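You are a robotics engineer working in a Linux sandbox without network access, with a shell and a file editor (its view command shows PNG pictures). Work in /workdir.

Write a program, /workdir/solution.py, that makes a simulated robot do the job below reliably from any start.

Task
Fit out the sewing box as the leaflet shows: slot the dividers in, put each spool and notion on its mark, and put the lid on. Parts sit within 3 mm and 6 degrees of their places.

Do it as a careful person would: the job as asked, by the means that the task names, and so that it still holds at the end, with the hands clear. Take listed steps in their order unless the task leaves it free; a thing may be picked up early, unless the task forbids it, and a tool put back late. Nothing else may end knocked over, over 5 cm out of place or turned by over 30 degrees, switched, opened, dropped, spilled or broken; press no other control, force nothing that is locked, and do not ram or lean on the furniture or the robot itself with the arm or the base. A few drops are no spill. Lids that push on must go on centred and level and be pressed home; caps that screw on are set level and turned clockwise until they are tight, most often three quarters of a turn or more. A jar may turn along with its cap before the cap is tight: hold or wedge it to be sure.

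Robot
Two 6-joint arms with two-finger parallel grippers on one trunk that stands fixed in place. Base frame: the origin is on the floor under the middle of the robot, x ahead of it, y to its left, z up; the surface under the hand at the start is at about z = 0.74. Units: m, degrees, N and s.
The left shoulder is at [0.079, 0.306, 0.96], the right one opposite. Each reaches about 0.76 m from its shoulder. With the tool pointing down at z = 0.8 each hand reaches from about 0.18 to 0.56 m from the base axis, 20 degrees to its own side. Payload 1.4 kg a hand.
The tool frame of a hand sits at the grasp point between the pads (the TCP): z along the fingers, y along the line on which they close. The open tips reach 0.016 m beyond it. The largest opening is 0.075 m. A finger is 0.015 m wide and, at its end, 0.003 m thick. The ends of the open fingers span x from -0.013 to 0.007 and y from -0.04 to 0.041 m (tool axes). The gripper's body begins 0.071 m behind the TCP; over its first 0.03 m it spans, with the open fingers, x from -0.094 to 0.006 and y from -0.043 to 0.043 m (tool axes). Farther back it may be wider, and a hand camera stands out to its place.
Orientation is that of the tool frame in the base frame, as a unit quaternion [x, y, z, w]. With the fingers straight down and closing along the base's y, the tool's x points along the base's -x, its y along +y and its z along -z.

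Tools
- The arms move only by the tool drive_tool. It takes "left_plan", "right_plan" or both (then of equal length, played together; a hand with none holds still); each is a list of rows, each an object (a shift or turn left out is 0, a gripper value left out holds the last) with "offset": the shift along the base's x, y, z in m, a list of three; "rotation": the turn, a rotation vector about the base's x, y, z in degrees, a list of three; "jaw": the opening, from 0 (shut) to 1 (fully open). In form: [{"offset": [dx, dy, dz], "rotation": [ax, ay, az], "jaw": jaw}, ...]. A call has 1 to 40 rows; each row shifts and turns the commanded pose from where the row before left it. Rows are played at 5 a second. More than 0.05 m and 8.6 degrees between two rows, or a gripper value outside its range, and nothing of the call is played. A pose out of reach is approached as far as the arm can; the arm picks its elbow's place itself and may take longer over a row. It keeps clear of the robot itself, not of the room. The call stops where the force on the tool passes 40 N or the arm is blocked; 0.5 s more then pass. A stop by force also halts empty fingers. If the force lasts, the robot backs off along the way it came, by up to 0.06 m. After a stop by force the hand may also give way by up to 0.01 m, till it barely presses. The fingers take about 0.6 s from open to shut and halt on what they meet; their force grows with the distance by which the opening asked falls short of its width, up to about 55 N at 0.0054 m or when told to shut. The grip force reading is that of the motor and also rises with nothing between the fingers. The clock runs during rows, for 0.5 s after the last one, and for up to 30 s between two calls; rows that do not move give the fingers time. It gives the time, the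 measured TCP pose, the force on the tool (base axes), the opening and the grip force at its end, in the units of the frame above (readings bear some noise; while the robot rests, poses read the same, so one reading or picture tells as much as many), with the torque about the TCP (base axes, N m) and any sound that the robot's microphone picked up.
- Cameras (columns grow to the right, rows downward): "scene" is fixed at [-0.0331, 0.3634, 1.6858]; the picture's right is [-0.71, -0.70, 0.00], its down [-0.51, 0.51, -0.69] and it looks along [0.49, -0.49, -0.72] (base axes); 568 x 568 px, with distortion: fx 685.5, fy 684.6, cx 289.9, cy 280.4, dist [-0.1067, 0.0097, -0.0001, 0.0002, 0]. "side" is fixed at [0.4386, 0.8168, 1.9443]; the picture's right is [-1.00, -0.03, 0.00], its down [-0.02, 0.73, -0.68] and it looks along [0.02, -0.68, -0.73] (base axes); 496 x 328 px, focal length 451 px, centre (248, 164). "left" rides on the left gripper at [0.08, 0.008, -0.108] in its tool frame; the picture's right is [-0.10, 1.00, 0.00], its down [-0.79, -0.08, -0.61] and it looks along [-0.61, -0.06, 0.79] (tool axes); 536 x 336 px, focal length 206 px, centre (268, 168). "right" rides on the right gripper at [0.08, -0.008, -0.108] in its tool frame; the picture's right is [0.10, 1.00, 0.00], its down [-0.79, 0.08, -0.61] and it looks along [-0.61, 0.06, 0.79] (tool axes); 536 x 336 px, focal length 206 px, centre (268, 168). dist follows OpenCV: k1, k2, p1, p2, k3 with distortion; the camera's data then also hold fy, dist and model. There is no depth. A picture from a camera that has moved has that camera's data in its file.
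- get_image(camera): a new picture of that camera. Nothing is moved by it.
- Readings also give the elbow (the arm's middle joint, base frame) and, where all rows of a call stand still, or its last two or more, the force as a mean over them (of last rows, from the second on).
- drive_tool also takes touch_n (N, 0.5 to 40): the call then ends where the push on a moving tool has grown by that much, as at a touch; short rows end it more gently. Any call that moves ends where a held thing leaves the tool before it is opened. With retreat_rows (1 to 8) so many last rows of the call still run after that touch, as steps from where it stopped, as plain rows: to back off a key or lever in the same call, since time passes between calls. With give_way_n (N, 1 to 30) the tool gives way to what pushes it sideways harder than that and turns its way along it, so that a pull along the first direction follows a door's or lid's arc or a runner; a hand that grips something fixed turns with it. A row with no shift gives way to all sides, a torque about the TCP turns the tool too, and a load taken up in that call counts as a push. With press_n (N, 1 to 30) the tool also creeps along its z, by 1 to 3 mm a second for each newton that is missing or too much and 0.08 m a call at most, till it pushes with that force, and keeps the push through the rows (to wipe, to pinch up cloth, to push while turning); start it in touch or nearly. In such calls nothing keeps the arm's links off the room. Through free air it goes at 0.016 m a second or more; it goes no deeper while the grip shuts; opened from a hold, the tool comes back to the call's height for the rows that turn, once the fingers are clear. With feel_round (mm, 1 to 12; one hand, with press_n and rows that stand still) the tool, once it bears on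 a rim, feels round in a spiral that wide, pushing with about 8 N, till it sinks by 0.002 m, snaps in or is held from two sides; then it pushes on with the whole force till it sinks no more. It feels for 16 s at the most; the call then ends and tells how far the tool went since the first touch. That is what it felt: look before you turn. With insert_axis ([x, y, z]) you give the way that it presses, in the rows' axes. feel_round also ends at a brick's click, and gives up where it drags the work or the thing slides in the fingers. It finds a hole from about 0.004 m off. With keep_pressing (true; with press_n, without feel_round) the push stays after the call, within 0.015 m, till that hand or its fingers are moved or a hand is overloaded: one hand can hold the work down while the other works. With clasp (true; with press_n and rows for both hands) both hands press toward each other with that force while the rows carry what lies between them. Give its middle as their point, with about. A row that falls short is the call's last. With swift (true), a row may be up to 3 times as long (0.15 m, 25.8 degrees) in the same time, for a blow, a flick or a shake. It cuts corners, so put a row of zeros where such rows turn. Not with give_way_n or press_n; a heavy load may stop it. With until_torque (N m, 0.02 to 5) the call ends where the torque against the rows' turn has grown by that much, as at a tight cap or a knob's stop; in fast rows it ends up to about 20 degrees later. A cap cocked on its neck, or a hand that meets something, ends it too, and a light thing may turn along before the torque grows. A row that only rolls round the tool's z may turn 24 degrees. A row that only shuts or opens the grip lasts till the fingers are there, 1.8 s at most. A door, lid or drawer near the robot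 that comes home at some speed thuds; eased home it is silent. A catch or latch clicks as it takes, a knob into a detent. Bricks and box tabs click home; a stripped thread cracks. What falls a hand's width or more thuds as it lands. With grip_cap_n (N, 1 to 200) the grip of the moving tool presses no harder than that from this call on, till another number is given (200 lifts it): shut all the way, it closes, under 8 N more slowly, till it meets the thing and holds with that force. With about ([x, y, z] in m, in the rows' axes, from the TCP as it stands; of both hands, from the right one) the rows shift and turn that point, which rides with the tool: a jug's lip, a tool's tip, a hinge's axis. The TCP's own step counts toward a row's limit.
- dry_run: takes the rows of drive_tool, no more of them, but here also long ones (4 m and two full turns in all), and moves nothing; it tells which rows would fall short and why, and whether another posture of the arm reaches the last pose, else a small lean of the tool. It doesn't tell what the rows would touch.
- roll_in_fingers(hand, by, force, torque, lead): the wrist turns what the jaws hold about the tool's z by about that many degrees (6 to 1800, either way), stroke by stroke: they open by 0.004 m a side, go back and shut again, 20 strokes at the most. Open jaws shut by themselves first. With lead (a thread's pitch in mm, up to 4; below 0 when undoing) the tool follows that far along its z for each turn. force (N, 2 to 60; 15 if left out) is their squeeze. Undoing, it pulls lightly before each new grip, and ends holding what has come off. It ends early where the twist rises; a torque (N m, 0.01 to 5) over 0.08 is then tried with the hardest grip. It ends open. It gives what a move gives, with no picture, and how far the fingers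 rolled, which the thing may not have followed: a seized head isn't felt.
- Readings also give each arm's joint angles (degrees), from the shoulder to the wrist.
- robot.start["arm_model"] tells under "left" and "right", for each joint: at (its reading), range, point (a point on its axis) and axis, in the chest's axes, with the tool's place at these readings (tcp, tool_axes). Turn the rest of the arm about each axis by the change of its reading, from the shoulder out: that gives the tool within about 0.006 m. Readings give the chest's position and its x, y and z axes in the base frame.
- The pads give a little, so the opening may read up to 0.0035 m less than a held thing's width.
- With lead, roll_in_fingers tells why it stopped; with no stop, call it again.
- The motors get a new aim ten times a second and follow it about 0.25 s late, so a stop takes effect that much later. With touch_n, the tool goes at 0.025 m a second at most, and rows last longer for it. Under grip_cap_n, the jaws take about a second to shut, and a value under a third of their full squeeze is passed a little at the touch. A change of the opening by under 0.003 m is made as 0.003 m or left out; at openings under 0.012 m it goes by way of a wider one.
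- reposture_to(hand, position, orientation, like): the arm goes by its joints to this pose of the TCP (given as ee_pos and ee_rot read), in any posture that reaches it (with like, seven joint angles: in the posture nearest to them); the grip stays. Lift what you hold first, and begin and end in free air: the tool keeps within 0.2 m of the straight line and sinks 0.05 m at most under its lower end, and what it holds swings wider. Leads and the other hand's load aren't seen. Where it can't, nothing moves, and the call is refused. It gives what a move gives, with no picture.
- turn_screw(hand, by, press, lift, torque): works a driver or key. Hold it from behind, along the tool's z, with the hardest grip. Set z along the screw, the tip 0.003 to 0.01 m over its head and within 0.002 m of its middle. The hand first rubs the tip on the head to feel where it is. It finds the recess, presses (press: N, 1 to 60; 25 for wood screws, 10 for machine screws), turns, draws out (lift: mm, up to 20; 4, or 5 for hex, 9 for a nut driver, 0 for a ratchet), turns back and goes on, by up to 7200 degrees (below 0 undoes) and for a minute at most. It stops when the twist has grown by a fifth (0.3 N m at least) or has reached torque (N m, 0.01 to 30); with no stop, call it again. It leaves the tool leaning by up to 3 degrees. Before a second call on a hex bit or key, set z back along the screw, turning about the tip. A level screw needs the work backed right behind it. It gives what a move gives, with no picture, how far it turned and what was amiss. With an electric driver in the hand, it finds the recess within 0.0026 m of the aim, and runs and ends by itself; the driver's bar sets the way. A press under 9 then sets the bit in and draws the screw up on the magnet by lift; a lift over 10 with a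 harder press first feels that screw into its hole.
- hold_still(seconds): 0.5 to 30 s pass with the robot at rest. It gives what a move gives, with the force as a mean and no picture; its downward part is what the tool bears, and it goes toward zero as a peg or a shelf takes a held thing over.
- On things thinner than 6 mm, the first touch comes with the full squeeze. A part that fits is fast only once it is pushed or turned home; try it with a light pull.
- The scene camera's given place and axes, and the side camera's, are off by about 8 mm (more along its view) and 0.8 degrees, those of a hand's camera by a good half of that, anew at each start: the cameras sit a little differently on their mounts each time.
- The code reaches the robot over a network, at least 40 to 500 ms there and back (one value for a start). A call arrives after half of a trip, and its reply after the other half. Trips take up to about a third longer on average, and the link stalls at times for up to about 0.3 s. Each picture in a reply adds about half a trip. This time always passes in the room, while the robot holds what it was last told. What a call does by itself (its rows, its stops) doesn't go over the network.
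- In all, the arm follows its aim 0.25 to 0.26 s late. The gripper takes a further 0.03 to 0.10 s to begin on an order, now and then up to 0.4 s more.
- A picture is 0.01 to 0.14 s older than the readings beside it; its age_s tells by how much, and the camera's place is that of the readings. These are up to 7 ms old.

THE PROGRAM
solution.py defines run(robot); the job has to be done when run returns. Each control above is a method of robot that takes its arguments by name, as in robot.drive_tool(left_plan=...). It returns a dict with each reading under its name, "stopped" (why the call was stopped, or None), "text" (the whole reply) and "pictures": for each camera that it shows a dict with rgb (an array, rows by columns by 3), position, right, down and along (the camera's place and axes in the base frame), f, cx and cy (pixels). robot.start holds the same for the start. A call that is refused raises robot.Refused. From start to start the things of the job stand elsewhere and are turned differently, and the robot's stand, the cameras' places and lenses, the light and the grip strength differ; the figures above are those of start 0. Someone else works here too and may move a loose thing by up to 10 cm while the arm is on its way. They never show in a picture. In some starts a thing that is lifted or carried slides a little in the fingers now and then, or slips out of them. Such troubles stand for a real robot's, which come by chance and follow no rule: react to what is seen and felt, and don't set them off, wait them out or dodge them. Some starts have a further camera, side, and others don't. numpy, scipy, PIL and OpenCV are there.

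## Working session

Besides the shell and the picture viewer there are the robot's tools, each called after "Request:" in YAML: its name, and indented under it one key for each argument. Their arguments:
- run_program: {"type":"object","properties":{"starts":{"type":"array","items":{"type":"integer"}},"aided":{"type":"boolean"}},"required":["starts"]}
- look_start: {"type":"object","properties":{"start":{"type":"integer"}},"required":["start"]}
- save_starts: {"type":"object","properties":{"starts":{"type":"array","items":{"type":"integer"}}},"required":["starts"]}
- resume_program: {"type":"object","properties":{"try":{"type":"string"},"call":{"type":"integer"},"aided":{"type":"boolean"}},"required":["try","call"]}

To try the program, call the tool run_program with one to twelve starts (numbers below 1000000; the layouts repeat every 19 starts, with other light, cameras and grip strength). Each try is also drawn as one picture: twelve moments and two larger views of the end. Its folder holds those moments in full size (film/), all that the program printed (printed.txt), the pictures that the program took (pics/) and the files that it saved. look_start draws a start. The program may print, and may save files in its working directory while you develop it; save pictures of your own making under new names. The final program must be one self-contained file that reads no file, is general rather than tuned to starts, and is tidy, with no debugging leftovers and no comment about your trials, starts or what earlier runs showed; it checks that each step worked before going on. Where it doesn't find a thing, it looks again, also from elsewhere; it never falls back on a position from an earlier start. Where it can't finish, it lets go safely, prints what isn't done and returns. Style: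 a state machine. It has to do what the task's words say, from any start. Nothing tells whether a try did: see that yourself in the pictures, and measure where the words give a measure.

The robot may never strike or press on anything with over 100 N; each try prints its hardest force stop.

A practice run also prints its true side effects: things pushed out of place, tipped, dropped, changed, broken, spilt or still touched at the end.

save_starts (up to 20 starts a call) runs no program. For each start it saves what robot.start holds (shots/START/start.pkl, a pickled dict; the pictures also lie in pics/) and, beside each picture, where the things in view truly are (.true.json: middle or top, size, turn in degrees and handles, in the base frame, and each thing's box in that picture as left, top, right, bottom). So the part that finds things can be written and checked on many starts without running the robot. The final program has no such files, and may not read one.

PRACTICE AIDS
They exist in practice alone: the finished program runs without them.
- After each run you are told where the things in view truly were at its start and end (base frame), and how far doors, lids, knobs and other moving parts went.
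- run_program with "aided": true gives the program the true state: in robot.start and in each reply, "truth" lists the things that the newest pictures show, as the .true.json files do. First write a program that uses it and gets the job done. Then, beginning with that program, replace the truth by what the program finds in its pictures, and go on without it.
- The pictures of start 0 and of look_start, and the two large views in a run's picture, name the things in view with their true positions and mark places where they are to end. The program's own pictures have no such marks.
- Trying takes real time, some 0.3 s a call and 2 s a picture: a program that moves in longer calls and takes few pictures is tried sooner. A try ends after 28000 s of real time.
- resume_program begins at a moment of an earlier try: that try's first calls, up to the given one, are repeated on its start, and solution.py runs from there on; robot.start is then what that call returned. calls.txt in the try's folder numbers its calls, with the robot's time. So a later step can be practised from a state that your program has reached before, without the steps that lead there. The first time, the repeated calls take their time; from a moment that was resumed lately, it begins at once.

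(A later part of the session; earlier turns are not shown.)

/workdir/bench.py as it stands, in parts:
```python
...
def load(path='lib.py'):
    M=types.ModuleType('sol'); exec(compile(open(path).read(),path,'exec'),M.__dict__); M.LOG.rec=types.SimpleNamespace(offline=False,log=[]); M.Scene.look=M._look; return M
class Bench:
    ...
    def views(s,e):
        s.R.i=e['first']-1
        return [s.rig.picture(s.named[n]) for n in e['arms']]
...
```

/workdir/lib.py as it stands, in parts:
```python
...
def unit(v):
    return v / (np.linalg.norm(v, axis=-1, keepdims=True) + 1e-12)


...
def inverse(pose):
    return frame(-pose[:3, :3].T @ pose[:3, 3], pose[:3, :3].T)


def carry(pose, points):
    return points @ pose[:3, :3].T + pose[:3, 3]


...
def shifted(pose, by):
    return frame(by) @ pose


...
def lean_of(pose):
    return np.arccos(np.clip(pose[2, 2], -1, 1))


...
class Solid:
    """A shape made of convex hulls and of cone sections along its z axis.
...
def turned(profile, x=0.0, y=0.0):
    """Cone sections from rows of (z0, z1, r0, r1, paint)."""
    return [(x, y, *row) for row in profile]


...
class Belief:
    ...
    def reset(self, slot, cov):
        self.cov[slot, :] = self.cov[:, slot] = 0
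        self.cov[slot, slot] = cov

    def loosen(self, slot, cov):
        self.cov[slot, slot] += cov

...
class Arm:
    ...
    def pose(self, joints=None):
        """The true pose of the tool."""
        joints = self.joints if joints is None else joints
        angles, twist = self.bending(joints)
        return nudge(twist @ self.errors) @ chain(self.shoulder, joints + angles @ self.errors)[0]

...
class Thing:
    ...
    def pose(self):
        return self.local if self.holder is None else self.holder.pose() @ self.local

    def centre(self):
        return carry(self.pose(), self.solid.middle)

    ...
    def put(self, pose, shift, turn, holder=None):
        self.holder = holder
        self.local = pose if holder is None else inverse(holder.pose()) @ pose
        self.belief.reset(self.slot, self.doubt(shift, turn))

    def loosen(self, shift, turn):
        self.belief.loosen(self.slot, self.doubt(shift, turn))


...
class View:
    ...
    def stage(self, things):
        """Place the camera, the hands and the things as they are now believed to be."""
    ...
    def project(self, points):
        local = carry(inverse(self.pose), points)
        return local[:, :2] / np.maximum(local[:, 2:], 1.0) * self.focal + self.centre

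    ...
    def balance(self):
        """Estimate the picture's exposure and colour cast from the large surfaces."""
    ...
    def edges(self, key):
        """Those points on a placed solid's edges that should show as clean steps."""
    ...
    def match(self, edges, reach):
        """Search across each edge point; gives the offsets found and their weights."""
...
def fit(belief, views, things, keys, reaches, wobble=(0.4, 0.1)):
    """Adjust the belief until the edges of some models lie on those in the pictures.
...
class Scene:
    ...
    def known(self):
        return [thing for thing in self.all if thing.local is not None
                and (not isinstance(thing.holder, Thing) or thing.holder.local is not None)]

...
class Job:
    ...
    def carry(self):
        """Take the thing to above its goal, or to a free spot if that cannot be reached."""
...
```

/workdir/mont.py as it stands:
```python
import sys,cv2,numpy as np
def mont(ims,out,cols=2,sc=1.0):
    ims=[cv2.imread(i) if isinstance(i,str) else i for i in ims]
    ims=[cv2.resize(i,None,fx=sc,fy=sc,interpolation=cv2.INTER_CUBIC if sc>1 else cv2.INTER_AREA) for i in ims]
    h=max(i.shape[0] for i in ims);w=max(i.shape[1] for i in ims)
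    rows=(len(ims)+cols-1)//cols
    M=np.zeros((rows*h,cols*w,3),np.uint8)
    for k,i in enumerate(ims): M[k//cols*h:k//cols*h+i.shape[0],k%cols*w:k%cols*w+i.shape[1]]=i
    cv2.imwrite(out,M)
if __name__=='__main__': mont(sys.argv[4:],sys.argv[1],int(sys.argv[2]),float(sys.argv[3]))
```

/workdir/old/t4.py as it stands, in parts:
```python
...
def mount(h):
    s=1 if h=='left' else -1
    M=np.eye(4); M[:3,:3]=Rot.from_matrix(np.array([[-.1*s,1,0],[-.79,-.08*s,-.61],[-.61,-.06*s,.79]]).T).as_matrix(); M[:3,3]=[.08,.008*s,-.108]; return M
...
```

```bash
cd /workdir; cat > b_depth.py <<'E'
# in-hand estimate of small things over a final move: middle in tool axes
import pickle,sys,numpy as np,bench
M=bench.load(); np.set_printoptions(precision=1,suppress=True,linewidth=200)
for run in sys.argv[1:]:
    B=bench.Bench(M,run); print(run); rows=[]; cur=None
    for e in B.E:
        st=e['state'].split('] ')[1]; name=st.split(' ',1)[1] if ' ' in st else ''; st=st.split()[0]
        if not any(k in name for k in('spool','needle','thimble')): continue
        t=B.named[name]
        def mid(w):
            l,h=e[w]['things'][name]
            return M.carry(l,t.solid.middle) if h in('left','right') else None
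        if st=='GRASP':
            cur=dict(name=name,first=e['first'],g=mid('before'),seq=[]); rows.append(cur)
        if st in('GRASP','LINE_UP','INSERT','LOWER') and mid('after') is not None:
            B.set(e,'after'); p=M.inverse(B.scene.box.pose()@B.job.planner.seats[name and t].pose)@t.pose()
            off=M.carry(p,t.solid.middle)-t.solid.middle
            cur['seq'].append((st,mid('after'),off))
    for r in rows:
        if len(r['seq'])>2:
            s=r['seq']; ins=[x for x in s if x[0]=='INSERT']; k=[i for i,x in enumerate(s) if x[0]=='INSERT'][0]
            f=lambda v:(v-r['g'])[[0,2]]
            print(f" {r['first']:4} {r['name'][:7]:8} g",r['g'][[0,2]],'look',f(s[0][1]),'lineup',f(s[k-1][1]),'end',f(s[-1][1]),'off',s[-1][2],len(ins))
E
python3 b_depth.py 029_start{204,208,206,207,209,201}
```

```text
029_start204
  268 yellow   g [ 3.7 21.6] look [-1.2 -0.2] lineup [-2.3  1.8] end [-3.1  3.3] off [-2.5 -0.4 -2.7] 1
  305 pink sp  g [ 2.4 20.3] look [-0.  -0.4] lineup [ 0.1 -0.4] end [ 0.5 -1. ] off [ 0.1 -0.6 -0.2] 1
  334 blue sp  g [ 2.  18.7] look [-1.5  2.8] lineup [-2.9  5. ] end [-3.2  5.1] off [-0.9 -3.5 24.6] 6
  400 blue sp  g [ 2.  19.4] look [-0.6  0.7] lineup [-2.8  4.2] end [-2.8  4.5] off [-2.2 -0.5 -1.4] 1
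  437 teal sp  g [ 5.  18.6] look [-0.3 -0.6] lineup [ 0.1 -1.1] end [ 0.  -1.1] off [-0.6  0.   0.8] 1
  467 needle   g [ 7.3 21.2] look [-2.6  0.6] lineup [-2.5  0.4] end [-2.4  0.3] off [ 0.1 -1.  -0.6] 1
  496 thimble  g [ 1.8 13. ] look [-0.7  0.1] lineup [-0.2 -0.4] end [-0.3 -0.5] off [ 0.6 -0.5 -0.2] 1
029_start208
  295 yellow   g [ 2.2 18. ] look [-0.6  0.1] lineup [-1.  1.] end [-1.   0.8] off [-0.1 -0.4 -0.9] 1
  323 pink sp  g [ 3.  20.4] look [-1.4  0.3] lineup [-0.4 -0.6] end [-0.8 -0.6] off [-0.7  0.  -0.1] 1
  354 blue sp  g [ 5.5 22.4] look [-1.4 -0.4] lineup [-3.6  3.4] end [-5.1  5.2] off [ 0.8 -2.5 23.5] 6
  429 blue sp  g [ 3.2 20.8] look [-1.   1.9] lineup [-2.6  4.5] end [-2.5  0.5] off [-2.9  0.  -0.8] 5
  499 teal sp  g [ 3.5 21.6] look [-0.3 -0.7] lineup [-2.5  3. ] end [-2.3  3.2] off [ 1.7 -0.2 -2.7] 1
  539 needle   g [ 4.8 22.4] look [-2.3  0.3] lineup [-2.4  0.5] end [-2.3  0.1] off [-0.1 -1.1 -1. ] 1
  568 thimble  g [ 2.1 12.4] look [-2.5 -0.3] lineup [-2.6 -0.1] end [-2.6 -0.1] off [ 0.5 -0.3 -0.4] 1
029_start206
  208 yellow   g [ 1.1 19.3] look [-0.2 -0.2] lineup [-0.9  0.6] end [-0.4 -0.1] off [-0.2  0.1 -0.4] 1
  233 pink sp  g [ 0.4 17.7] look [-1.4  1.5] lineup [-1.9  2.3] end [-2.7  3.5] off [-2.5 -0.1 -1.4] 1
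  268 blue sp  g [ 4.1 23.5] look [0.5 3.3] lineup [0.5 3.3] end [0.6 2.9] off [-0.3 -0.3  0.2] 1
  295 teal sp  g [ 3.3 18.3] look [ 0.4 -0.6] lineup [ 0.9 -1.3] end [ 1.2 -1.9] off [0.4 0.3 0.9] 1
  324 needle   g [ 0.8 19.9] look [-0.8  0.6] lineup [-0.8  0.6] end [-0.9  0.7] off [ 0.  -0.1 -1.2] 1
  350 thimble  g [ 0.4 12.2] look [-1.8 -0.1] lineup [-1.6  0. ] end [-1.6  0.1] off [-0.6  0.1 -0.3] 1
029_start207
  232 yellow   g [ 2.4 20. ] look [-0.6  0.1] lineup [-1.8  1.6] end [-1.6  1.4] off [ 0.8  0.  -1.4] 1
  262 pink sp  g [ 1.1 20.8] look [ 0.9 -1.3] lineup [ 0.9 -1.3] end [ 1.  -1.4] off [ 0.3 -0.3  0.2] 1
  292 blue sp  g [ 1.9 20.6] look [-0.7 -0.4] lineup [-0.7 -0.4] end [-0.2 -1.3] off [ 0.   0.1 -0.1] 1
  346 teal sp  g [ 2.1 20.4] look [-1.1  0.4] lineup [-1.1  0.1] end [-0.5 -0.9] off [ 0.  -0.4  0.7] 1
  377 needle   g [ 1.9 18.9] look [-1.6  1.2] lineup [-2.1  1.7] end [-2.1  1.5] off [-0.3 -0.1 -1.6] 1
  409 thimble  g [ 3.5 12. ] look [-0.3 -0.3] lineup [-0.  -0.7] end [ 0.  -0.6] off [-0.8  0.3 -0.7] 1
029_start209
  194 yellow   g [ 2.5 21.1] look [ 0.4 -0.4] lineup [ 0.7 -1.2] end [ 0.8 -1.1] off [-0.4  0.7  0.1] 1
  223 pink sp  g [ 1.2 17.5] look [ 1.4 -1.2] lineup [ 1.9 -1.7] end [ 1.9 -1.8] off [-0.2 -0.2  0.1] 1
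  297 blue sp  g [ 2.6 19.7] look [-0.6 -0.1] lineup [-0.8  0.3] end [-0.6  0.2] off [ 0.1  0.1 -0.2] 2
  333 teal sp  g [ 2.5 20.8] look [-0.7 -0.3] lineup [-1.8  1.7] end [-1.7  1.7] off [-0.7 -0.1 -1.9] 1
  368 needle   g [ 3.6 20.1] look [-2.1  0.8] lineup [-2.2  1.5] end [-2.5  1.7] off [-0.3 -0.1 -1.6] 1
  399 thimble  g [ 2.2 12.8] look [-0.7 -0.2] lineup [-0.7 -0.8] end [-0.8 -0.9] off [-0.2 -0.4  0.2] 1
029_start201
  230 yellow   g [ 1.1 19.3] look [ 0.1 -0.7] lineup [ 0.2 -0.9] end [-0.  -0.7] off [-0.4  0.5 -0.1] 1
  259 pink sp  g [ 1.9 20. ] look [-1.1  0.2] lineup [-1.2  0.4] end [-0.4 -1. ] off [-0.  -0.7  0.1] 1
  287 blue sp  g [ 3.2 20.3] look [-1.   0.3] lineup [-1.4  1.1] end [-1.1  0.5] off [-0.3  0.4 -0.5] 1
  315 teal sp  g [ 3.7 18.6] look [ 0.7 -1.1] lineup [ 1.1 -3. ] end [ 2.5 -1.2] off [-0.8 -0.1  0.8] 1
  348 needle   g [ 0.  19.2] look [-1.4  1. ] lineup [-1.1  0.7] end [ 1.6 12.7] off [ 0.6  0.6 -1.1] 1
  374 thimble  g [-0.8 12.6] look [ 0.8 -1.1] lineup [ 1.  -1.4] end [ 0.9 -1.4] off [ 0.2 -0.3 -0.4] 1
```

```bash
cd /workdir; cat > b_res.py <<'E'
# draw the matches for the held thing at the pose before a look (thing frozen)
import sys,numpy as np,bench,cv2
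from mont import mont
M=bench.load(); np.set_printoptions(precision=2,suppress=True,linewidth=200); ims=[]
for a in sys.argv[1:]:
    run,i=a.split(':'); B=bench.Bench(M,'029_start'+run); e=B.at(int(i))
    for when in('before','after'):
        arms,focus=B.set(e,'after'); t=focus[0]; t.local=e[when]['things'][t.name][0]; v=B.views(e)[0]
        v.wobble=e['wobble'][0]; v.stage(B.scene.known()); v.balance(); ed=v.edges(t); off,w=v.match(ed,3)
        c=v.project(t.centre()[None])[0].astype(int); sc=9; x0,y0=c[0]-40,c[1]-40
        im=cv2.resize((255*(v.rgb[y0:y0+90,x0:x0+80,::-1]/255)**.7).astype(np.uint8),None,fx=sc,fy=sc,interpolation=cv2.INTER_CUBIC)
        P=lambda p:tuple(((p-(x0,y0)+.5)*sc).astype(int).tolist())
        for p,n,o,ww in zip(ed['pixel'],ed['across'],off,w):
            cv2.circle(im,P(p),2,(0,255,0) if ww>0 else (255,0,255),-1)
            if ww>0: cv2.line(im,P(p),P(p+o*n),(0,0,255),1+int(ww>.6))
        cv2.putText(im,a+' '+when,(4,14),0,.5,(0,0,255)); ims.append(im)
mont(ims,'v/a.png',2)
E
python3 b_res.py 208:356 204:402
```

```text
(no output)
```

View /workdir/v/a.png

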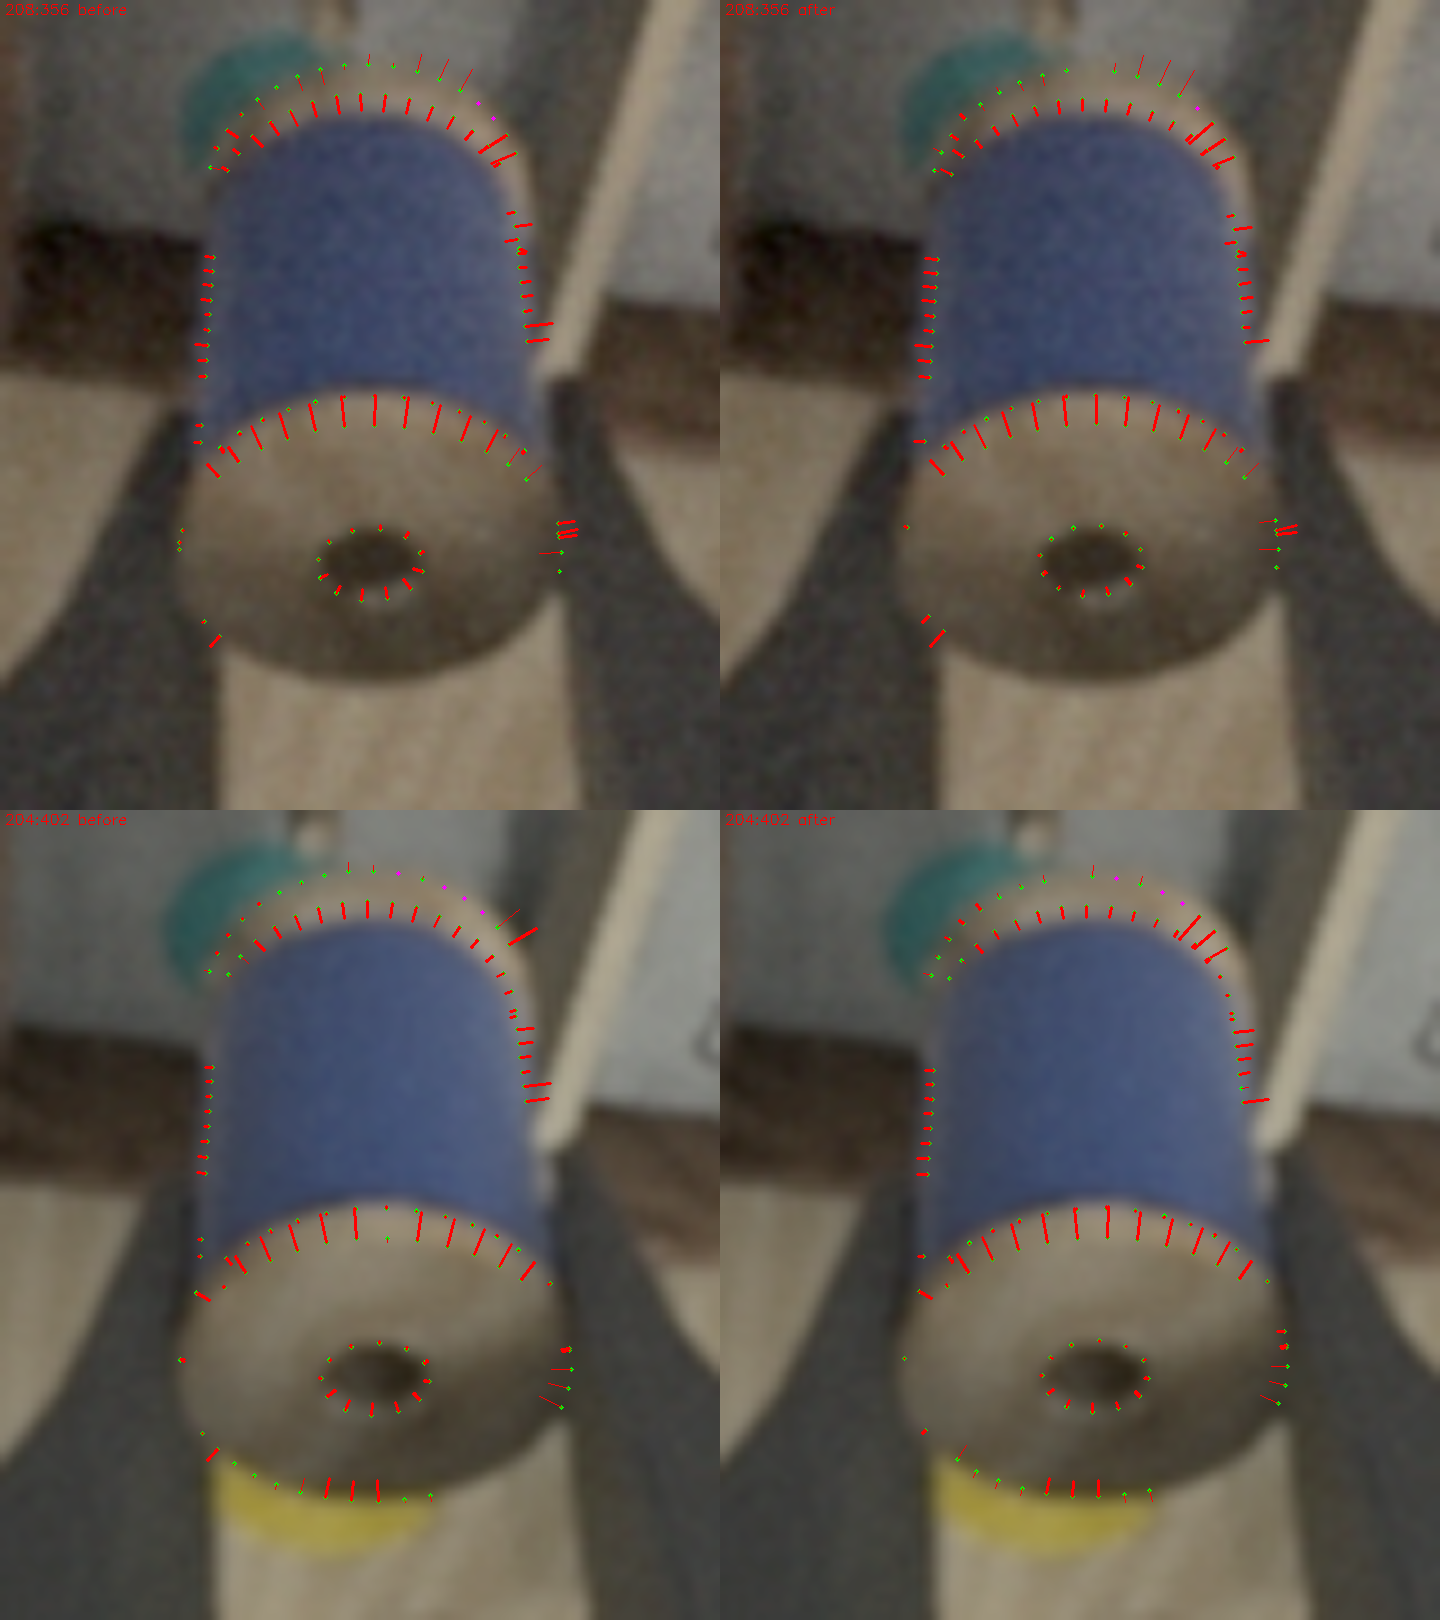

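```bash
cd /workdir; export OMP_NUM_THREADS=1 OPENBLAS_NUM_THREADS=1; cat src/s1_solid.py | sed -n 1,126p; cat > b_cls.py <<'E'
# residuals (mm, outward from the axis in the picture) by edge class for held spools
import sys,numpy as np,bench,collections
M=bench.load(); np.set_printoptions(precision=2,suppress=True,linewidth=200); R=collections.defaultdict(list)
for run in sys.argv[1:]:
    B=bench.Bench(M,run)
    for e in B.E:
        st=e['state'].split('] ')[1]
        if 'spool' not in st or st.split()[0] not in('GRASP','LINE_UP'): continue
        arms,focus=B.set(e,'after'); t=focus[0]
        if not isinstance(t.holder,M.Arm) or M.lean_of(t.pose())>.2 and M.lean_of(t.pose())<2.9: continue
        v=B.views(e)[0]; v.wobble=e['wobble'][0]; v.stage(B.scene.known()); v.balance(); ed=v.edges(t); off,w=v.match(ed,3)
        L=ed['local'].copy(); up=t.pose()[2,2]>0; r=np.hypot(L[:,0],L[:,1]); z=L[:,2] if up else 45-L[:,2]
        P=M.carry(t.pose(),L); A=M.carry(t.pose(),L*(0,0,1)); out=np.sign(((v.project(P)-v.project(A))*ed['across']).sum(1))
        mm=off*out*M.carry(M.inverse(v.pose),P)[:,2]/v.focal
        eye=v.pose[:3,3]-t.centre(); face=(M.unit((P-A)[:,:2])@M.unit(eye[:2]))
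        cls={'foot':(z<.1)&(r>14)&(face>.6),'thread foot':(abs(z-3)<.2)&(r<14)&(face>.6),'side':(z>4)&(z<41),'top near':(abs(z-42)<.2)&(face>.6),
             'top side':(z>41.8)&(r>14)&(abs(face)<.4),'top far':(z>44.8)&(r>14)&(face<-.6),'hole near':(r<5)&(face>.5),'hole far':(r<5)&(face<-.5)}
        for k,m in cls.items():
            m=m&(w>.4)
            if m.sum()>=2: R[t.name,k].append((np.median(mm[m]),m.sum()))
for k in cls:
    print(f'{k:12}',*[f'{c[:4]} {np.mean(np.array(x)[:,0]):5.2f}±{np.std(np.array(x)[:,0]):.2f} n{len(x):3}x{np.mean(np.array(x)[:,1]):2.0f} |' for c in M.PEG_X for x in [R[c+' spool',k]] if x])
E
python3 b_cls.py 029_start{204,208,206,207,209,201}
```

```text
# ------------------------------------------------------------------ solids

class Solid:
    """A shape made of convex hulls and of cone sections along its z axis.

    A hull is (corners, paint); a cone is (x, y, z0, z1, r0, r1, paint).
    """

    def __init__(self, hulls=(), cones=(), step=4.0):
        self.step = step
        self.paints = np.array([PAINTS.index(part[-1]) for part in [*hulls, *cones]])
        self.cones = np.array([cone[:6] for cone in cones], float).reshape(-1, 6)
        faces, lines = [], []
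        for corners, _ in hulls:
            planes, edges = self._faces_and_edges(np.array(corners, float))
            faces.append(planes)
            lines += [self._line(a, b, step) for a, b in edges]
        most = max(map(len, faces), default=1)
        padded = [planes[np.arange(most) % len(planes)] for planes in faces]
        self.planes = np.array(padded).reshape(-1, most, 4).transpose(1, 0, 2)
        for x, y, z0, z1, r0, r1 in self.cones:
            for z, r in ((z0, r0), (z1, r1)):
                a = np.linspace(0, 2 * np.pi, max(8, int(9 * r / step + 0.37)), endpoint=False)
                lines.append(np.c_[x + r * np.cos(a), y + r * np.sin(a), z + 0 * a,
                                   -np.sin(a), np.cos(a), 0 * a])
        self.edges = np.vstack(lines)
        self.points = self.edges[:, :3]
        self.low, self.high = self.points.min(0), self.points.max(0)
        self.middle = (self.low + self.high) / 2
        self.radius = np.linalg.norm(self.points - self.middle, axis=1).max() + 3

    @staticmethod
    def _faces_and_edges(corners):
        planes = []
        for plane in ConvexHull(corners).equations:
            if all(plane[:3] @ other[:3] < 1 - 1e-6 for other in planes):
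                planes.append(plane)
        planes = np.array(planes)
        on = abs(corners @ planes[:, :3].T + planes[:, 3]) < 1e-3
        pairs = itertools.combinations(range(len(corners)), 2)
        return planes, [(corners[i], corners[j]) for i, j in pairs if (on[i] & on[j]).sum() > 1]

    @staticmethod
    def _line(a, b, step):
        count = int(np.linalg.norm(b - a) / step + 0.6137)
        shares = (np.arange(count) + 0.5) / max(count, 1)
        return np.c_[a + np.outer(shares, b - a), np.tile(unit(b - a), (count, 1))]

    def outline(self, eye):
        """Points and directions of all edges, with the cones' contours from there."""
        lines = [self.edges]
        for x, y, z0, z1, r0, r1 in self.cones[self.cones[:, 3] - self.cones[:, 2] > 1]:
            radius = r0 + (r1 - r0) * (eye[2] - z0) / (z1 - z0)
            half = np.arccos(np.clip(radius / (np.hypot(eye[0] - x, eye[1] - y) + 1e-9), -1, 1))
            for a in np.arctan2(eye[1] - y, eye[0] - x) + np.array([-half, half]):
                out = np.array([np.cos(a), np.sin(a), 0])
                lines.append(self._line(r0 * out + (x, y, z0), r1 * out + (x, y, z1),
                                        self.step / 1.5))
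        lines = np.vstack(lines)
        return lines[:, :3], lines[:, 3:]

    def cast(self, eye, rays):
        """Depth, paint and normal where each ray first meets the shape."""
        count = self.planes.shape[1]
        x, y, z0, z1, r0, r1 = self.cones.T[:, :, None]
        dx, dy, dz = rays.T
        with np.errstate(all='ignore'):
            facing = self.planes[..., :3].astype(np.float32) @ rays.T.astype(np.float32)
            gap = (self.planes[..., :3] @ eye + self.planes[..., 3]).astype(np.float32)
            cross = -gap[..., None] / facing
            enter = np.where(facing < 0, cross, -np.inf)
            first = enter.max(0)
            through = (first > 0) & (first <= np.where(facing < 0, np.inf, cross).min(0))
            slope = (r1 - r0) / (z1 - z0)
            ox, oy, radius = eye[0] - x, eye[1] - y, r0 + slope * (eye[2] - z0)
            a = dx * dx + dy * dy - (slope * dz) ** 2
            b = ox * dx + oy * dy - radius * slope * dz
            side = (-b - np.sqrt(b * b - a * (ox * ox + oy * oy - radius * radius))) / a
            height = eye[2] + side * dz
            side = np.where((side > 0) & (height >= z0) & (height <= z1), side, np.inf)
            cap = (np.where(dz < 0, z1, z0) - eye[2]) / dz
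            inside = (ox + cap * dx) ** 2 + (oy + cap * dy) ** 2 <= np.where(dz < 0, r1, r0) ** 2
            cap = np.where((cap > 0) & inside, cap, np.inf)
        depths = np.vstack([np.where(through, first, np.inf), np.minimum(side, cap)])
        part, depth = depths.argmin(0), depths.min(0)
        normal = np.zeros_like(rays)
        k = np.flatnonzero(np.isfinite(depth) & (part < count))
        normal[k] = self.planes[enter[:, part[k], k].argmax(0), part[k], :3]
        k = np.flatnonzero(np.isfinite(depth) & (part >= count))
        j = part[k] - count
        outward = unit(eye[:2] + rays[k, :2] * depth[k, None] - self.cones[j, :2])
        normal[k] = np.where((cap[j, k] <= side[j, k])[:, None], -np.sign(dz[k, None]) * UP,
                             unit(np.c_[outward, -slope[j]]))
        return depth, self.paints[part], normal

    def distance(self, points):
        """A lower bound of each point's distance from the shape; negative inside."""
        hulls = (self.planes[..., :3] @ points.T + self.planes[..., 3:]).max(0)
        x, y, z0, z1, r0, r1 = self.cones.T[:, :, None]
        px, py, pz = points.T
        radius = r0 + (r1 - r0) * np.clip((pz - z0) / (z1 - z0), 0, 1)
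        cones = np.maximum(np.hypot(px - x, py - y) - radius, np.maximum(z0 - pz, pz - z1))
        return np.vstack([hulls, cones]).min(0)


def gap_between(a, pose_a, b, pose_b, most=25.0):
    """Clearance between two placed solids, counted up to `most`."""
    if np.linalg.norm(carry(pose_a, a.middle) - carry(pose_b, b.middle)) > a.radius + b.radius + most:
        return most
    relative = inverse(pose_a) @ pose_b
    for solid, points in ((a, carry(relative, b.points)), (b, carry(inverse(relative), a.points))):
        points = points[((points > solid.low - most) & (points < solid.high + most)).all(1)]
        if len(points):
            most = min(most, max(solid.distance(points).min(), 0.0))
    return most


def block(xs, ys, zs, paint):
    return list(itertools.product(xs, ys, zs)), paint


def turned(profile, x=0.0, y=0.0):
    """Cone sections from rows of (z0, z1, r0, r1, paint)."""
    return [(x, y, *row) for row in profile]


foot         yell -0.04±0.51 n 15x 9 | pink  0.25±0.37 n 16x 8 | blue -0.74±0.94 n 48x10 | teal  0.11±0.52 n 20x10 |
thread foot  yell -0.55±0.64 n 18x11 | pink -0.11±0.80 n 20x 8 | blue -0.50±0.47 n 49x12 | teal -0.77±0.63 n 21x11 |
side         yell  0.14±0.31 n 18x16 | pink  0.33±0.13 n 20x17 | blue -0.15±0.52 n 49x15 | teal  0.19±0.29 n 21x18 |
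top near     yell -0.06±0.04 n 18x36 | pink -0.10±0.09 n 20x33 | blue  0.01±0.03 n 49x38 | teal  0.00±0.04 n 21x38 |
top side     yell  0.09±0.44 n 17x 6 | pink -0.30±0.42 n 20x 8 | blue  0.18±0.47 n 49x 4 | teal -0.27±0.60 n 21x 8 |
top far      yell  0.18±0.18 n 17x 9 | pink  0.12±0.56 n 13x11 | blue -0.01±0.41 n 19x 7 | teal  0.11±0.44 n 14x 9 |
hole near    yell  0.31±0.09 n 18x 8 | pink  0.16±0.08 n 20x 8 | blue -0.01±0.18 n 49x 8 | teal  0.38±0.52 n 21x 7 |
hole far     yell -0.42±0.43 n 18x 8 | pink -0.59±0.20 n 20x 8 | blue -0.24±0.28 n 49x 8 | teal -0.28±0.75 n 21x 8 |
```

```bash
cd /workdir; export OMP_NUM_THREADS=1 OPENBLAS_NUM_THREADS=1; cat > b_side.py <<'E'
# the largest side views of spools
import sys,numpy as np,bench,cv2
from mont import mont
M=bench.load(); C=[]
for run in sys.argv[1:]:
    B=bench.Bench(M,run); best=[]
    for e in B.E:
        arms,focus=B.set(e,'after')
        for k,a in enumerate(arms):
            cam=a.pose()@a.mount
            for t in B.scene.spools.values():
                if t in B.scene.known():
                    p=M.carry(M.inverse(cam),t.centre()); s=M.unit(t.centre()-cam[:3,3])
                    if p[2]>0 and abs(p[0]/p[2])<1 and -.6<p[1]/p[2]<.3: best.append((p[2]/np.sqrt(1-(s@t.pose()[:3,2])**2)**2,e['first'],k,t.name))
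    seen=set()
    for c,i,k,n in sorted(best):
        if n in seen or len(seen)>=2: continue
        seen.add(n); e=B.at(i); B.set(e,'after'); v=B.views(e)[k]; t=B.named[n]; c=v.project(t.centre()[None])[0].astype(int)
        im=cv2.getRectSubPix(v.rgb,(100,100),tuple(map(float,c)))[...,::-1]; im=cv2.resize((255*(im/255)**.7).astype(np.uint8),None,fx=4,fy=4,interpolation=cv2.INTER_CUBIC)
        C.append(im)
mont(C,'v/a.png',4)
E
python3 b_side.py 029_start{206,207,209,201} 019_start44 019_start60
```

```text
(no output)
```

View /workdir/v/a.png

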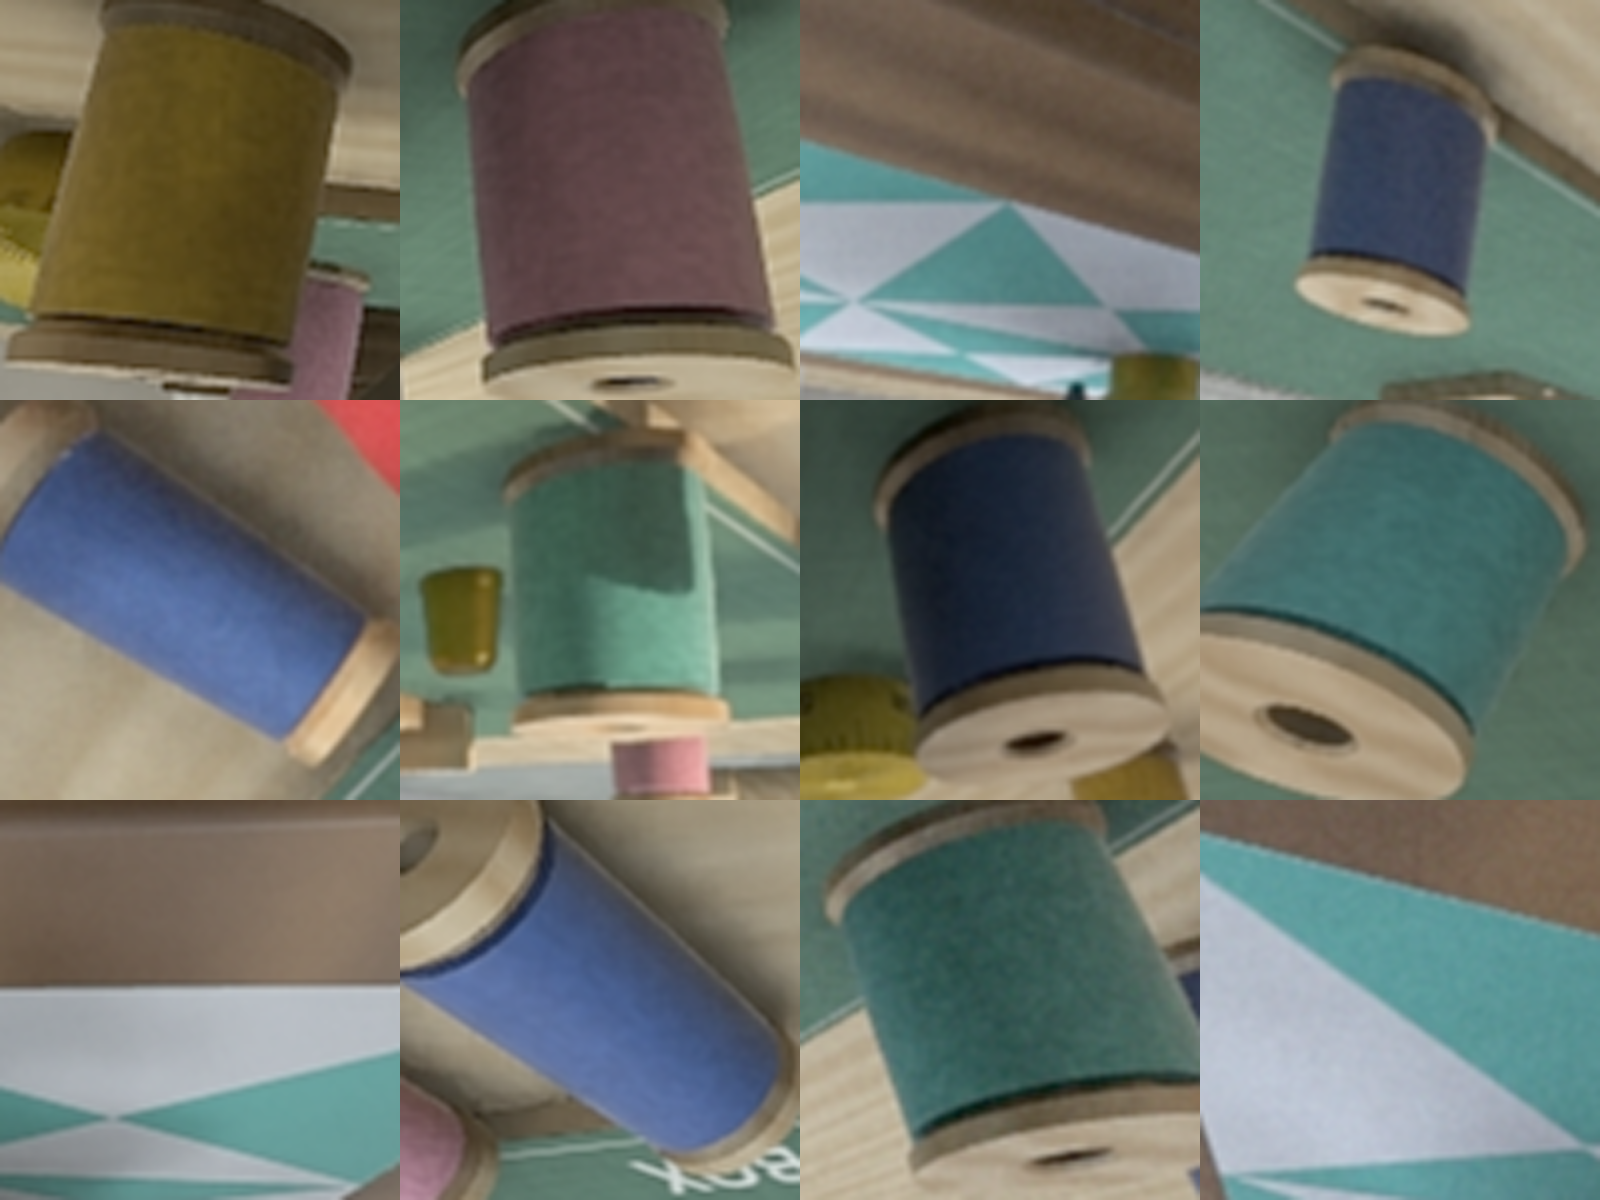

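```bash
cd /workdir; export OMP_NUM_THREADS=1 OPENBLAS_NUM_THREADS=1; cat > b_var.py <<'E'
# depth error of the in-hand estimate of spools for model variants
import sys,numpy as np,bench,collections,pickle,copy
M=bench.load(); np.set_printoptions(precision=2,suppress=True,linewidth=200)
def spool(c,f=3,r=13.4,r0=None,R=14.4,h=4,t=1.5):
    r0=r0 or r; mid=[(f,45-f,r,r,c)] if r0==r else [(f,f+t,r0,r,c),(f+t,45-f-t,r,r,c),(45-f-t,45-f,r,r0,c)]
    return M.Solid(cones=M.turned([(-0.05,0,h,h,'hole'),(0,f-.05,R,R,'beech'),(f-.05,f,R,R,'ledge'),*mid,(45-f,45.05-f,R,R,'ledge'),(45.05-f,45,R,R,'beech'),(45,45.05,h,h,'hole')]),step=3)
V=eval(sys.argv[1]); cases=[]
for run in sys.argv[2:]:
    B=bench.Bench(M,run); moves=[]
    for e in B.E:
        st=e['state'].split('] ')[1]
        if 'spool' not in st: continue
        if st.startswith('GRASP'): moves.append([])
        if moves and st.split()[0] in('GRASP','LINE_UP','LOWER','INSERT'): moves[-1].append((st.split()[0],e))
    for m in moves:
        if m[-1][0]!='LOWER' or sum(s=='INSERT' for s,_ in m)>1: 
            if len(m)>20: ref=m[0][1]; loc=ref['before']['things'][ref['focus'][0]][0]; loc=M.shifted(loc,(-1,0,0))
            else: continue
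        else:
            arms,focus=B.set(m[-1][1],'after'); t=focus[0]; a=arms[0]
            goal=B.scene.box.pose()@B.job.planner.seats[t].pose; h=t.centre()[2]-goal[2,3]-22.5
            sight=t.centre()-(a.pose()@a.mount)[:3,3]; loc=M.inverse(a.pose())@M.shifted(t.pose(),-sight/sight[2]*h)
        U=[e for s,e in m if s=='LINE_UP'][:2]
        for e in U:
            cases.append((B,e,loc))
print(len(cases))
for kw in V:
    out=collections.defaultdict(list); S={c:spool(c,**kw) for c in M.PEG_X}
    for B,e,loc in cases:
        arms,focus=B.set(e,'after'); t=focus[0]; a=arms[0]; t.solid=S[t.name.split()[0]]
        mid=lambda l:M.carry(l,t.solid.middle); s=M.unit(mid(loc)-a.mount[:3,3])
        t.local=M.shifted(t.local,s*((mid(loc)-mid(t.local))@s)); t.loosen((1.4,.03,2),.02); v=B.views(e)[0]
        for _ in range(2):
            q=M.fit(B.scene.belief,[v],B.scene.known(),[t],(4,3,2))[t][1]; t.loosen((1.4,.03,2),.02)
        out[t.name[:4]].append(((mid(t.local)-mid(loc))@s,q))
    al=np.vstack(list(out.values()))
    print(kw,'all %.2f±%.2f max %.1f %.1f q %.2f |'%(al[:,0].mean(),al[:,0].std(),al[:,0].min(),al[:,0].max(),al[:,1].mean()),*['%s %.1f±%.1f'%(k,np.mean(x,0)[0],np.std(x,0)[0]) for k,x in out.items()],flush=True)
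E
R="029_start204 029_start208 029_start206 029_start207 029_start209 029_start201 019_start44 019_start60 018_start6 018_start8"
python3 b_var.py "[{},dict(f=3.5),dict(r=13),dict(f=3.5,r=13),dict(r=12.6)]" $R > v/o1 2>&1 & python3 b_var.py "[dict(r0=12.4),dict(f=3.5,r0=12.6),dict(f=4),dict(h=3.7),dict(R=14.2)]" $R >v/o2 2>&1; wait; cat v/o1 v/o2
```

```text
78
{} all 1.11±1.88 max -2.8 4.7 q 0.74 | yell 1.3±1.7 pink 0.3±1.7 blue 2.1±1.5 teal 0.9±2.1
{'f': 3.5} all 1.76±1.99 max -4.5 6.6 q 0.74 | yell 1.7±0.9 pink 1.6±2.2 blue 2.7±1.4 teal 1.3±2.5
{'r': 13} all 1.05±1.80 max -3.9 6.1 q 0.73 | yell 0.8±1.2 pink 0.7±2.1 blue 1.7±1.1 teal 1.1±2.2
{'f': 3.5, 'r': 13} all 1.05±1.81 max -7.0 6.0 q 0.71 | yell 0.8±1.0 pink 1.4±2.0 blue 1.3±1.3 teal 0.8±2.4
{'r': 12.6} all 0.58±1.74 max -6.6 5.4 q 0.72 | yell 0.2±1.2 pink 0.9±1.7 blue 0.9±1.0 teal 0.4±2.3
78
{'r0': 12.4} all 1.18±1.49 max -3.4 5.1 q 0.80 | yell 0.9±1.2 pink 1.0±2.0 blue 1.3±1.1 teal 1.4±1.4
{'f': 3.5, 'r0': 12.6} all 0.45±1.68 max -3.2 4.4 q 0.77 | yell 0.3±1.3 pink 0.8±2.0 blue -0.1±1.6 teal 0.6±1.6
{'f': 4} all 1.23±1.81 max -4.3 6.2 q 0.69 | yell 1.6±1.0 pink 1.5±2.1 blue 1.3±1.8 teal 0.6±1.9
{'h': 3.7} all 1.07±1.76 max -2.8 4.7 q 0.72 | yell 1.4±1.7 pink 0.1±1.3 blue 1.9±1.1 teal 0.9±2.0
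{'R': 14.2} all 0.02±1.79 max -3.3 4.6 q 0.76 | yell 0.3±2.0 pink -0.8±1.4 blue 0.7±1.5 teal -0.1±1.8
```

```bash
cd /workdir; export OMP_NUM_THREADS=1 OPENBLAS_NUM_THREADS=1
R="029_start204 029_start208 029_start206 029_start207 029_start209 029_start201 019_start44 019_start60 018_start6 018_start8"
python3 b_var.py "[dict(r0=12.4,f=3.25),dict(r0=12.4,R=14.25),dict(r0=12.2,f=3.2,R=14.3,r=13.5),dict(r0=12.0),dict(r0=12.4,f=3.2,h=3.7,R=14.3),dict(r0=12.4,f=3.2,t=1.05)]" $R > v/o1 2>&1 & python3 b_var.py "[dict(r0=12.4,t=3),dict(r0=12.4,f=3.2,t=0.9),dict(r0=12.2,f=3.2,t=3,r=13.6),dict(r0=12.6,f=3.2,R=14.3,t=2),dict(r0=11.8,f=3,R=14.3,t=2),dict(r0=12.4,f=3.2,R=14.25,h=3.8,t=2,r=13.5)]" $R >v/o2 2>&1; wait; cat v/o1 v/o2
```

```text
78
{'r0': 12.4, 'f': 3.25} all 0.84±1.59 max -3.1 4.6 q 0.78 | yell 0.6±1.2 pink 1.0±2.0 blue 0.7±1.3 teal 1.0±1.6
{'r0': 12.4, 'R': 14.25} all 1.08±1.47 max -3.1 5.0 q 0.78 | yell 0.8±1.3 pink 0.7±1.9 blue 1.4±0.9 teal 1.4±1.4
{'r0': 12.2, 'f': 3.2, 'R': 14.3, 'r': 13.5} all 1.18±1.50 max -2.9 5.0 q 0.79 | yell 0.9±1.2 pink 1.0±2.0 blue 1.3±1.2 teal 1.5±1.4
{'r0': 12.0} all 1.16±1.50 max -3.4 5.1 q 0.79 | yell 0.9±1.2 pink 1.0±2.0 blue 1.3±1.1 teal 1.4±1.4
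{'r0': 12.4, 'f': 3.2, 'h': 3.7, 'R': 14.3} all 0.77±1.51 max -3.3 4.5 q 0.77 | yell 0.5±1.5 pink 0.8±2.0 blue 0.9±0.9 teal 0.8±1.5
{'r0': 12.4, 'f': 3.2, 't': 1.05} all 1.34±1.65 max -5.5 5.6 q 0.80 | yell 1.0±0.9 pink 1.2±1.9 blue 1.7±1.2 teal 1.5±2.1
78
{'r0': 12.4, 't': 3} all -0.11±1.65 max -5.9 3.0 q 0.78 | yell -0.1±1.4 pink -0.4±1.5 blue 0.3±1.1 teal -0.1±2.1
{'r0': 12.4, 'f': 3.2, 't': 0.9} all 1.43±1.89 max -5.8 5.8 q 0.79 | yell 1.1±0.9 pink 1.4±2.0 blue 2.0±1.1 teal 1.3±2.6
{'r0': 12.2, 'f': 3.2, 't': 3, 'r': 13.6} all -0.10±1.51 max -5.6 3.4 q 0.78 | yell -0.3±1.2 pink -0.0±1.3 blue -0.2±1.3 teal 0.1±1.9
{'r0': 12.6, 'f': 3.2, 'R': 14.3, 't': 2} all 0.09±1.64 max -6.1 3.5 q 0.76 | yell 0.1±1.2 pink -0.3±1.6 blue 0.5±1.1 teal 0.1±2.2
{'r0': 11.8, 'f': 3, 'R': 14.3, 't': 2} all 0.47±1.38 max -3.7 3.9 q 0.79 | yell 0.2±1.1 pink 0.5±1.9 blue 0.5±1.1 teal 0.7±1.2
{'r0': 12.4, 'f': 3.2, 'R': 14.25, 'h': 3.8, 't': 2, 'r': 13.5} all 0.38±1.58 max -6.2 4.2 q 0.78 | yell 0.5±1.3 pink 0.3±1.7 blue 0.5±1.0 teal 0.3±1.9
```

```bash
cd /workdir; export OMP_NUM_THREADS=1 OPENBLAS_NUM_THREADS=1; cat > b_seq.py <<'E'
# thing-only filter over a move: depth error at line-up for loosening policies
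import sys,numpy as np,bench,collections,pickle,copy
M=bench.load(); np.set_printoptions(precision=2,suppress=True,linewidth=200)
exec(''.join(open('b_var.py').readlines()[3:6]))
cases=[]
for run in sys.argv[2:]:
    B=bench.Bench(M,run); moves=[]
    for e in B.E:
        st=e['state'].split('] ')[1]
        if not any(k in st for k in('spool','needle','thimble','tin','tape')): continue
        if st.startswith('GRASP'): moves.append([])
        if moves and st.split()[0] in('GRASP','LINE_UP','LOWER','INSERT'): moves[-1].append((st.split()[0],e))
    for m in moves:
        if m[-1][0]!='LOWER' or sum(s=='INSERT' for s,_ in m)>1: 
            if len(m)>20: ref=m[0][1]; loc=ref['before']['things'][ref['focus'][0]][0]; loc=M.shifted(loc,(-1,0,0))
            else: continue
        else:
            arms,focus=B.set(m[-1][1],'after'); t=focus[0]; a=arms[0]
            goal=B.scene.box.pose()@B.job.planner.seats[t].pose; h=t.centre()[2]-goal[2,3]-t.solid.middle[2]
            sight=t.centre()-(a.pose()@a.mount)[:3,3]; loc=M.inverse(a.pose())@M.shifted(t.pose(),-sight/sight[2]*h)
        k=[s for s,e in m].index('INSERT'); cases.append((B,[e for s,e in m[:k]],loc))
print(len(cases))
for new,first,side in eval(sys.argv[1]):
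    out=collections.defaultdict(list); S={c:spool(c,**(dict(r0=12,R=14.3,t=2) if new else {})) for c in M.PEG_X}
    for B,E,loc in cases:
        local=cov=None
        for n,e in enumerate(E):
            arms,focus=B.set(e,'after'); t=focus[0]; a=arms[0]; t.solid=S.get(t.name.split()[0],t.solid); b=B.scene.belief
            def sink(d): w=np.r_[t.pose()[2,:3],0,0,0]; b.loosen(t.slot,d*d*np.outer(w,w))
            if n==0:
                t.put(a.pose()@e['before']['things'][t.name][0],(first[0],.3,first[1]),(.5,.15,.5),a)
            else:
                t.local=local; b.reset(t.slot,cov); s=2.06 if n==1 else .5
                if side: t.loosen((side*s,.03,side*s),.02); sink(s)
                else: t.loosen((.7*s,.03,s),.02)
            keep=b.cov[t.slot,t.slot].copy(); b.cov=b.cov*1e-3; b.reset(t.slot,keep)
            v=B.views(e)[0]; v.wobble=e['wobble'][0]*0; M.fit(b,[v],B.scene.known(),[t],M.NARROW); local=t.local; cov=b.cov[t.slot,t.slot].copy()
        mid=lambda l:M.carry(l,t.solid.middle); s=M.unit(mid(loc)-a.mount[:3,3]); d=mid(local)-mid(loc)
        if abs(d-s*(d@s)).max()<1.5: out[t.name[:4] if 'spool' not in t.name else 'spool'].append(d@s)
    print(new,first,side,*['%s %.1f±%.1f [%.1f %.1f] n%d |'%(k,np.mean(x),np.std(x),min(x),max(x),len(x)) for k,x in out.items()],flush=True)
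E
R="029_start204 029_start208 029_start206 029_start207 029_start209 029_start201 019_start44 019_start60 018_start6 018_start8"
python3 b_seq.py "[(0,(2,2),0),(1,(2,2),0),(1,(2,2),.2),(0,(2,2),.2)]" $R > v/o1 2>&1 & python3 b_seq.py "[(1,(1.5,1),.2),(1,(1.5,.6),.2),(1,(1.5,.6),.1),(1,(1.5,.3),.1)]" $R >v/o2 2>&1; wait; cat v/o1 v/o2
```

```text
79
0 (2, 2) 0 spool 1.1±1.4 [-2.2 3.8] n39 | need 1.6±0.4 [0.8 2.1] n9 | thim 0.4±0.7 [-0.4 1.9] n10 | pin  -0.3±0.4 [-1.3 0.3] n10 | meas 0.4±0.4 [-0.2 1.1] n10 |
1 (2, 2) 0 spool 0.2±1.2 [-1.9 4.2] n39 | need 1.6±0.4 [0.8 2.1] n9 | thim 0.4±0.7 [-0.4 1.9] n10 | pin  -0.3±0.4 [-1.3 0.3] n10 | meas 0.4±0.4 [-0.2 1.1] n10 |
1 (2, 2) 0.2 spool 0.1±1.1 [-2.0 3.9] n39 | need 1.5±0.4 [0.9 2.0] n9 | thim 0.5±0.6 [-0.3 2.0] n10 | pin  -0.3±0.4 [-1.3 0.3] n10 | meas 0.4±0.4 [-0.2 0.9] n10 |
0 (2, 2) 0.2 spool 0.6±1.0 [-1.8 3.5] n39 | need 1.5±0.4 [0.9 2.0] n9 | thim 0.5±0.6 [-0.3 1.9] n10 | pin  -0.3±0.4 [-1.3 0.3] n10 | meas 0.4±0.4 [-0.2 0.9] n10 |
79
1 (1.5, 1) 0.2 spool 0.1±1.1 [-2.1 3.3] n39 | need 1.3±0.4 [0.7 2.2] n9 | thim 0.5±0.6 [-0.1 2.0] n10 | pin  -0.3±0.4 [-1.3 0.3] n10 | meas 0.3±0.3 [0.0 0.8] n10 |
1 (1.5, 0.6) 0.2 spool 0.1±1.1 [-2.1 3.1] n39 | need 1.1±0.5 [0.6 2.2] n9 | thim 0.5±0.7 [-0.2 2.0] n10 | pin  -0.3±0.4 [-1.3 0.3] n10 | meas 0.3±0.3 [-0.2 0.8] n10 |
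1 (1.5, 0.6) 0.1 spool 0.1±1.0 [-2.2 2.8] n39 | need 1.1±0.5 [0.5 2.2] n9 | thim 0.5±0.7 [-0.2 2.0] n10 | pin  -0.3±0.4 [-1.3 0.3] n10 | meas 0.2±0.3 [-0.2 0.8] n10 |
1 (1.5, 0.3) 0.1 spool 0.1±1.0 [-2.4 2.6] n39 | need 1.0±0.5 [0.4 2.3] n9 | thim 0.5±0.7 [-0.2 2.0] n10 | pin  -0.3±0.4 [-1.3 0.3] n10 | meas 0.3±0.3 [-0.2 0.8] n10 |
```

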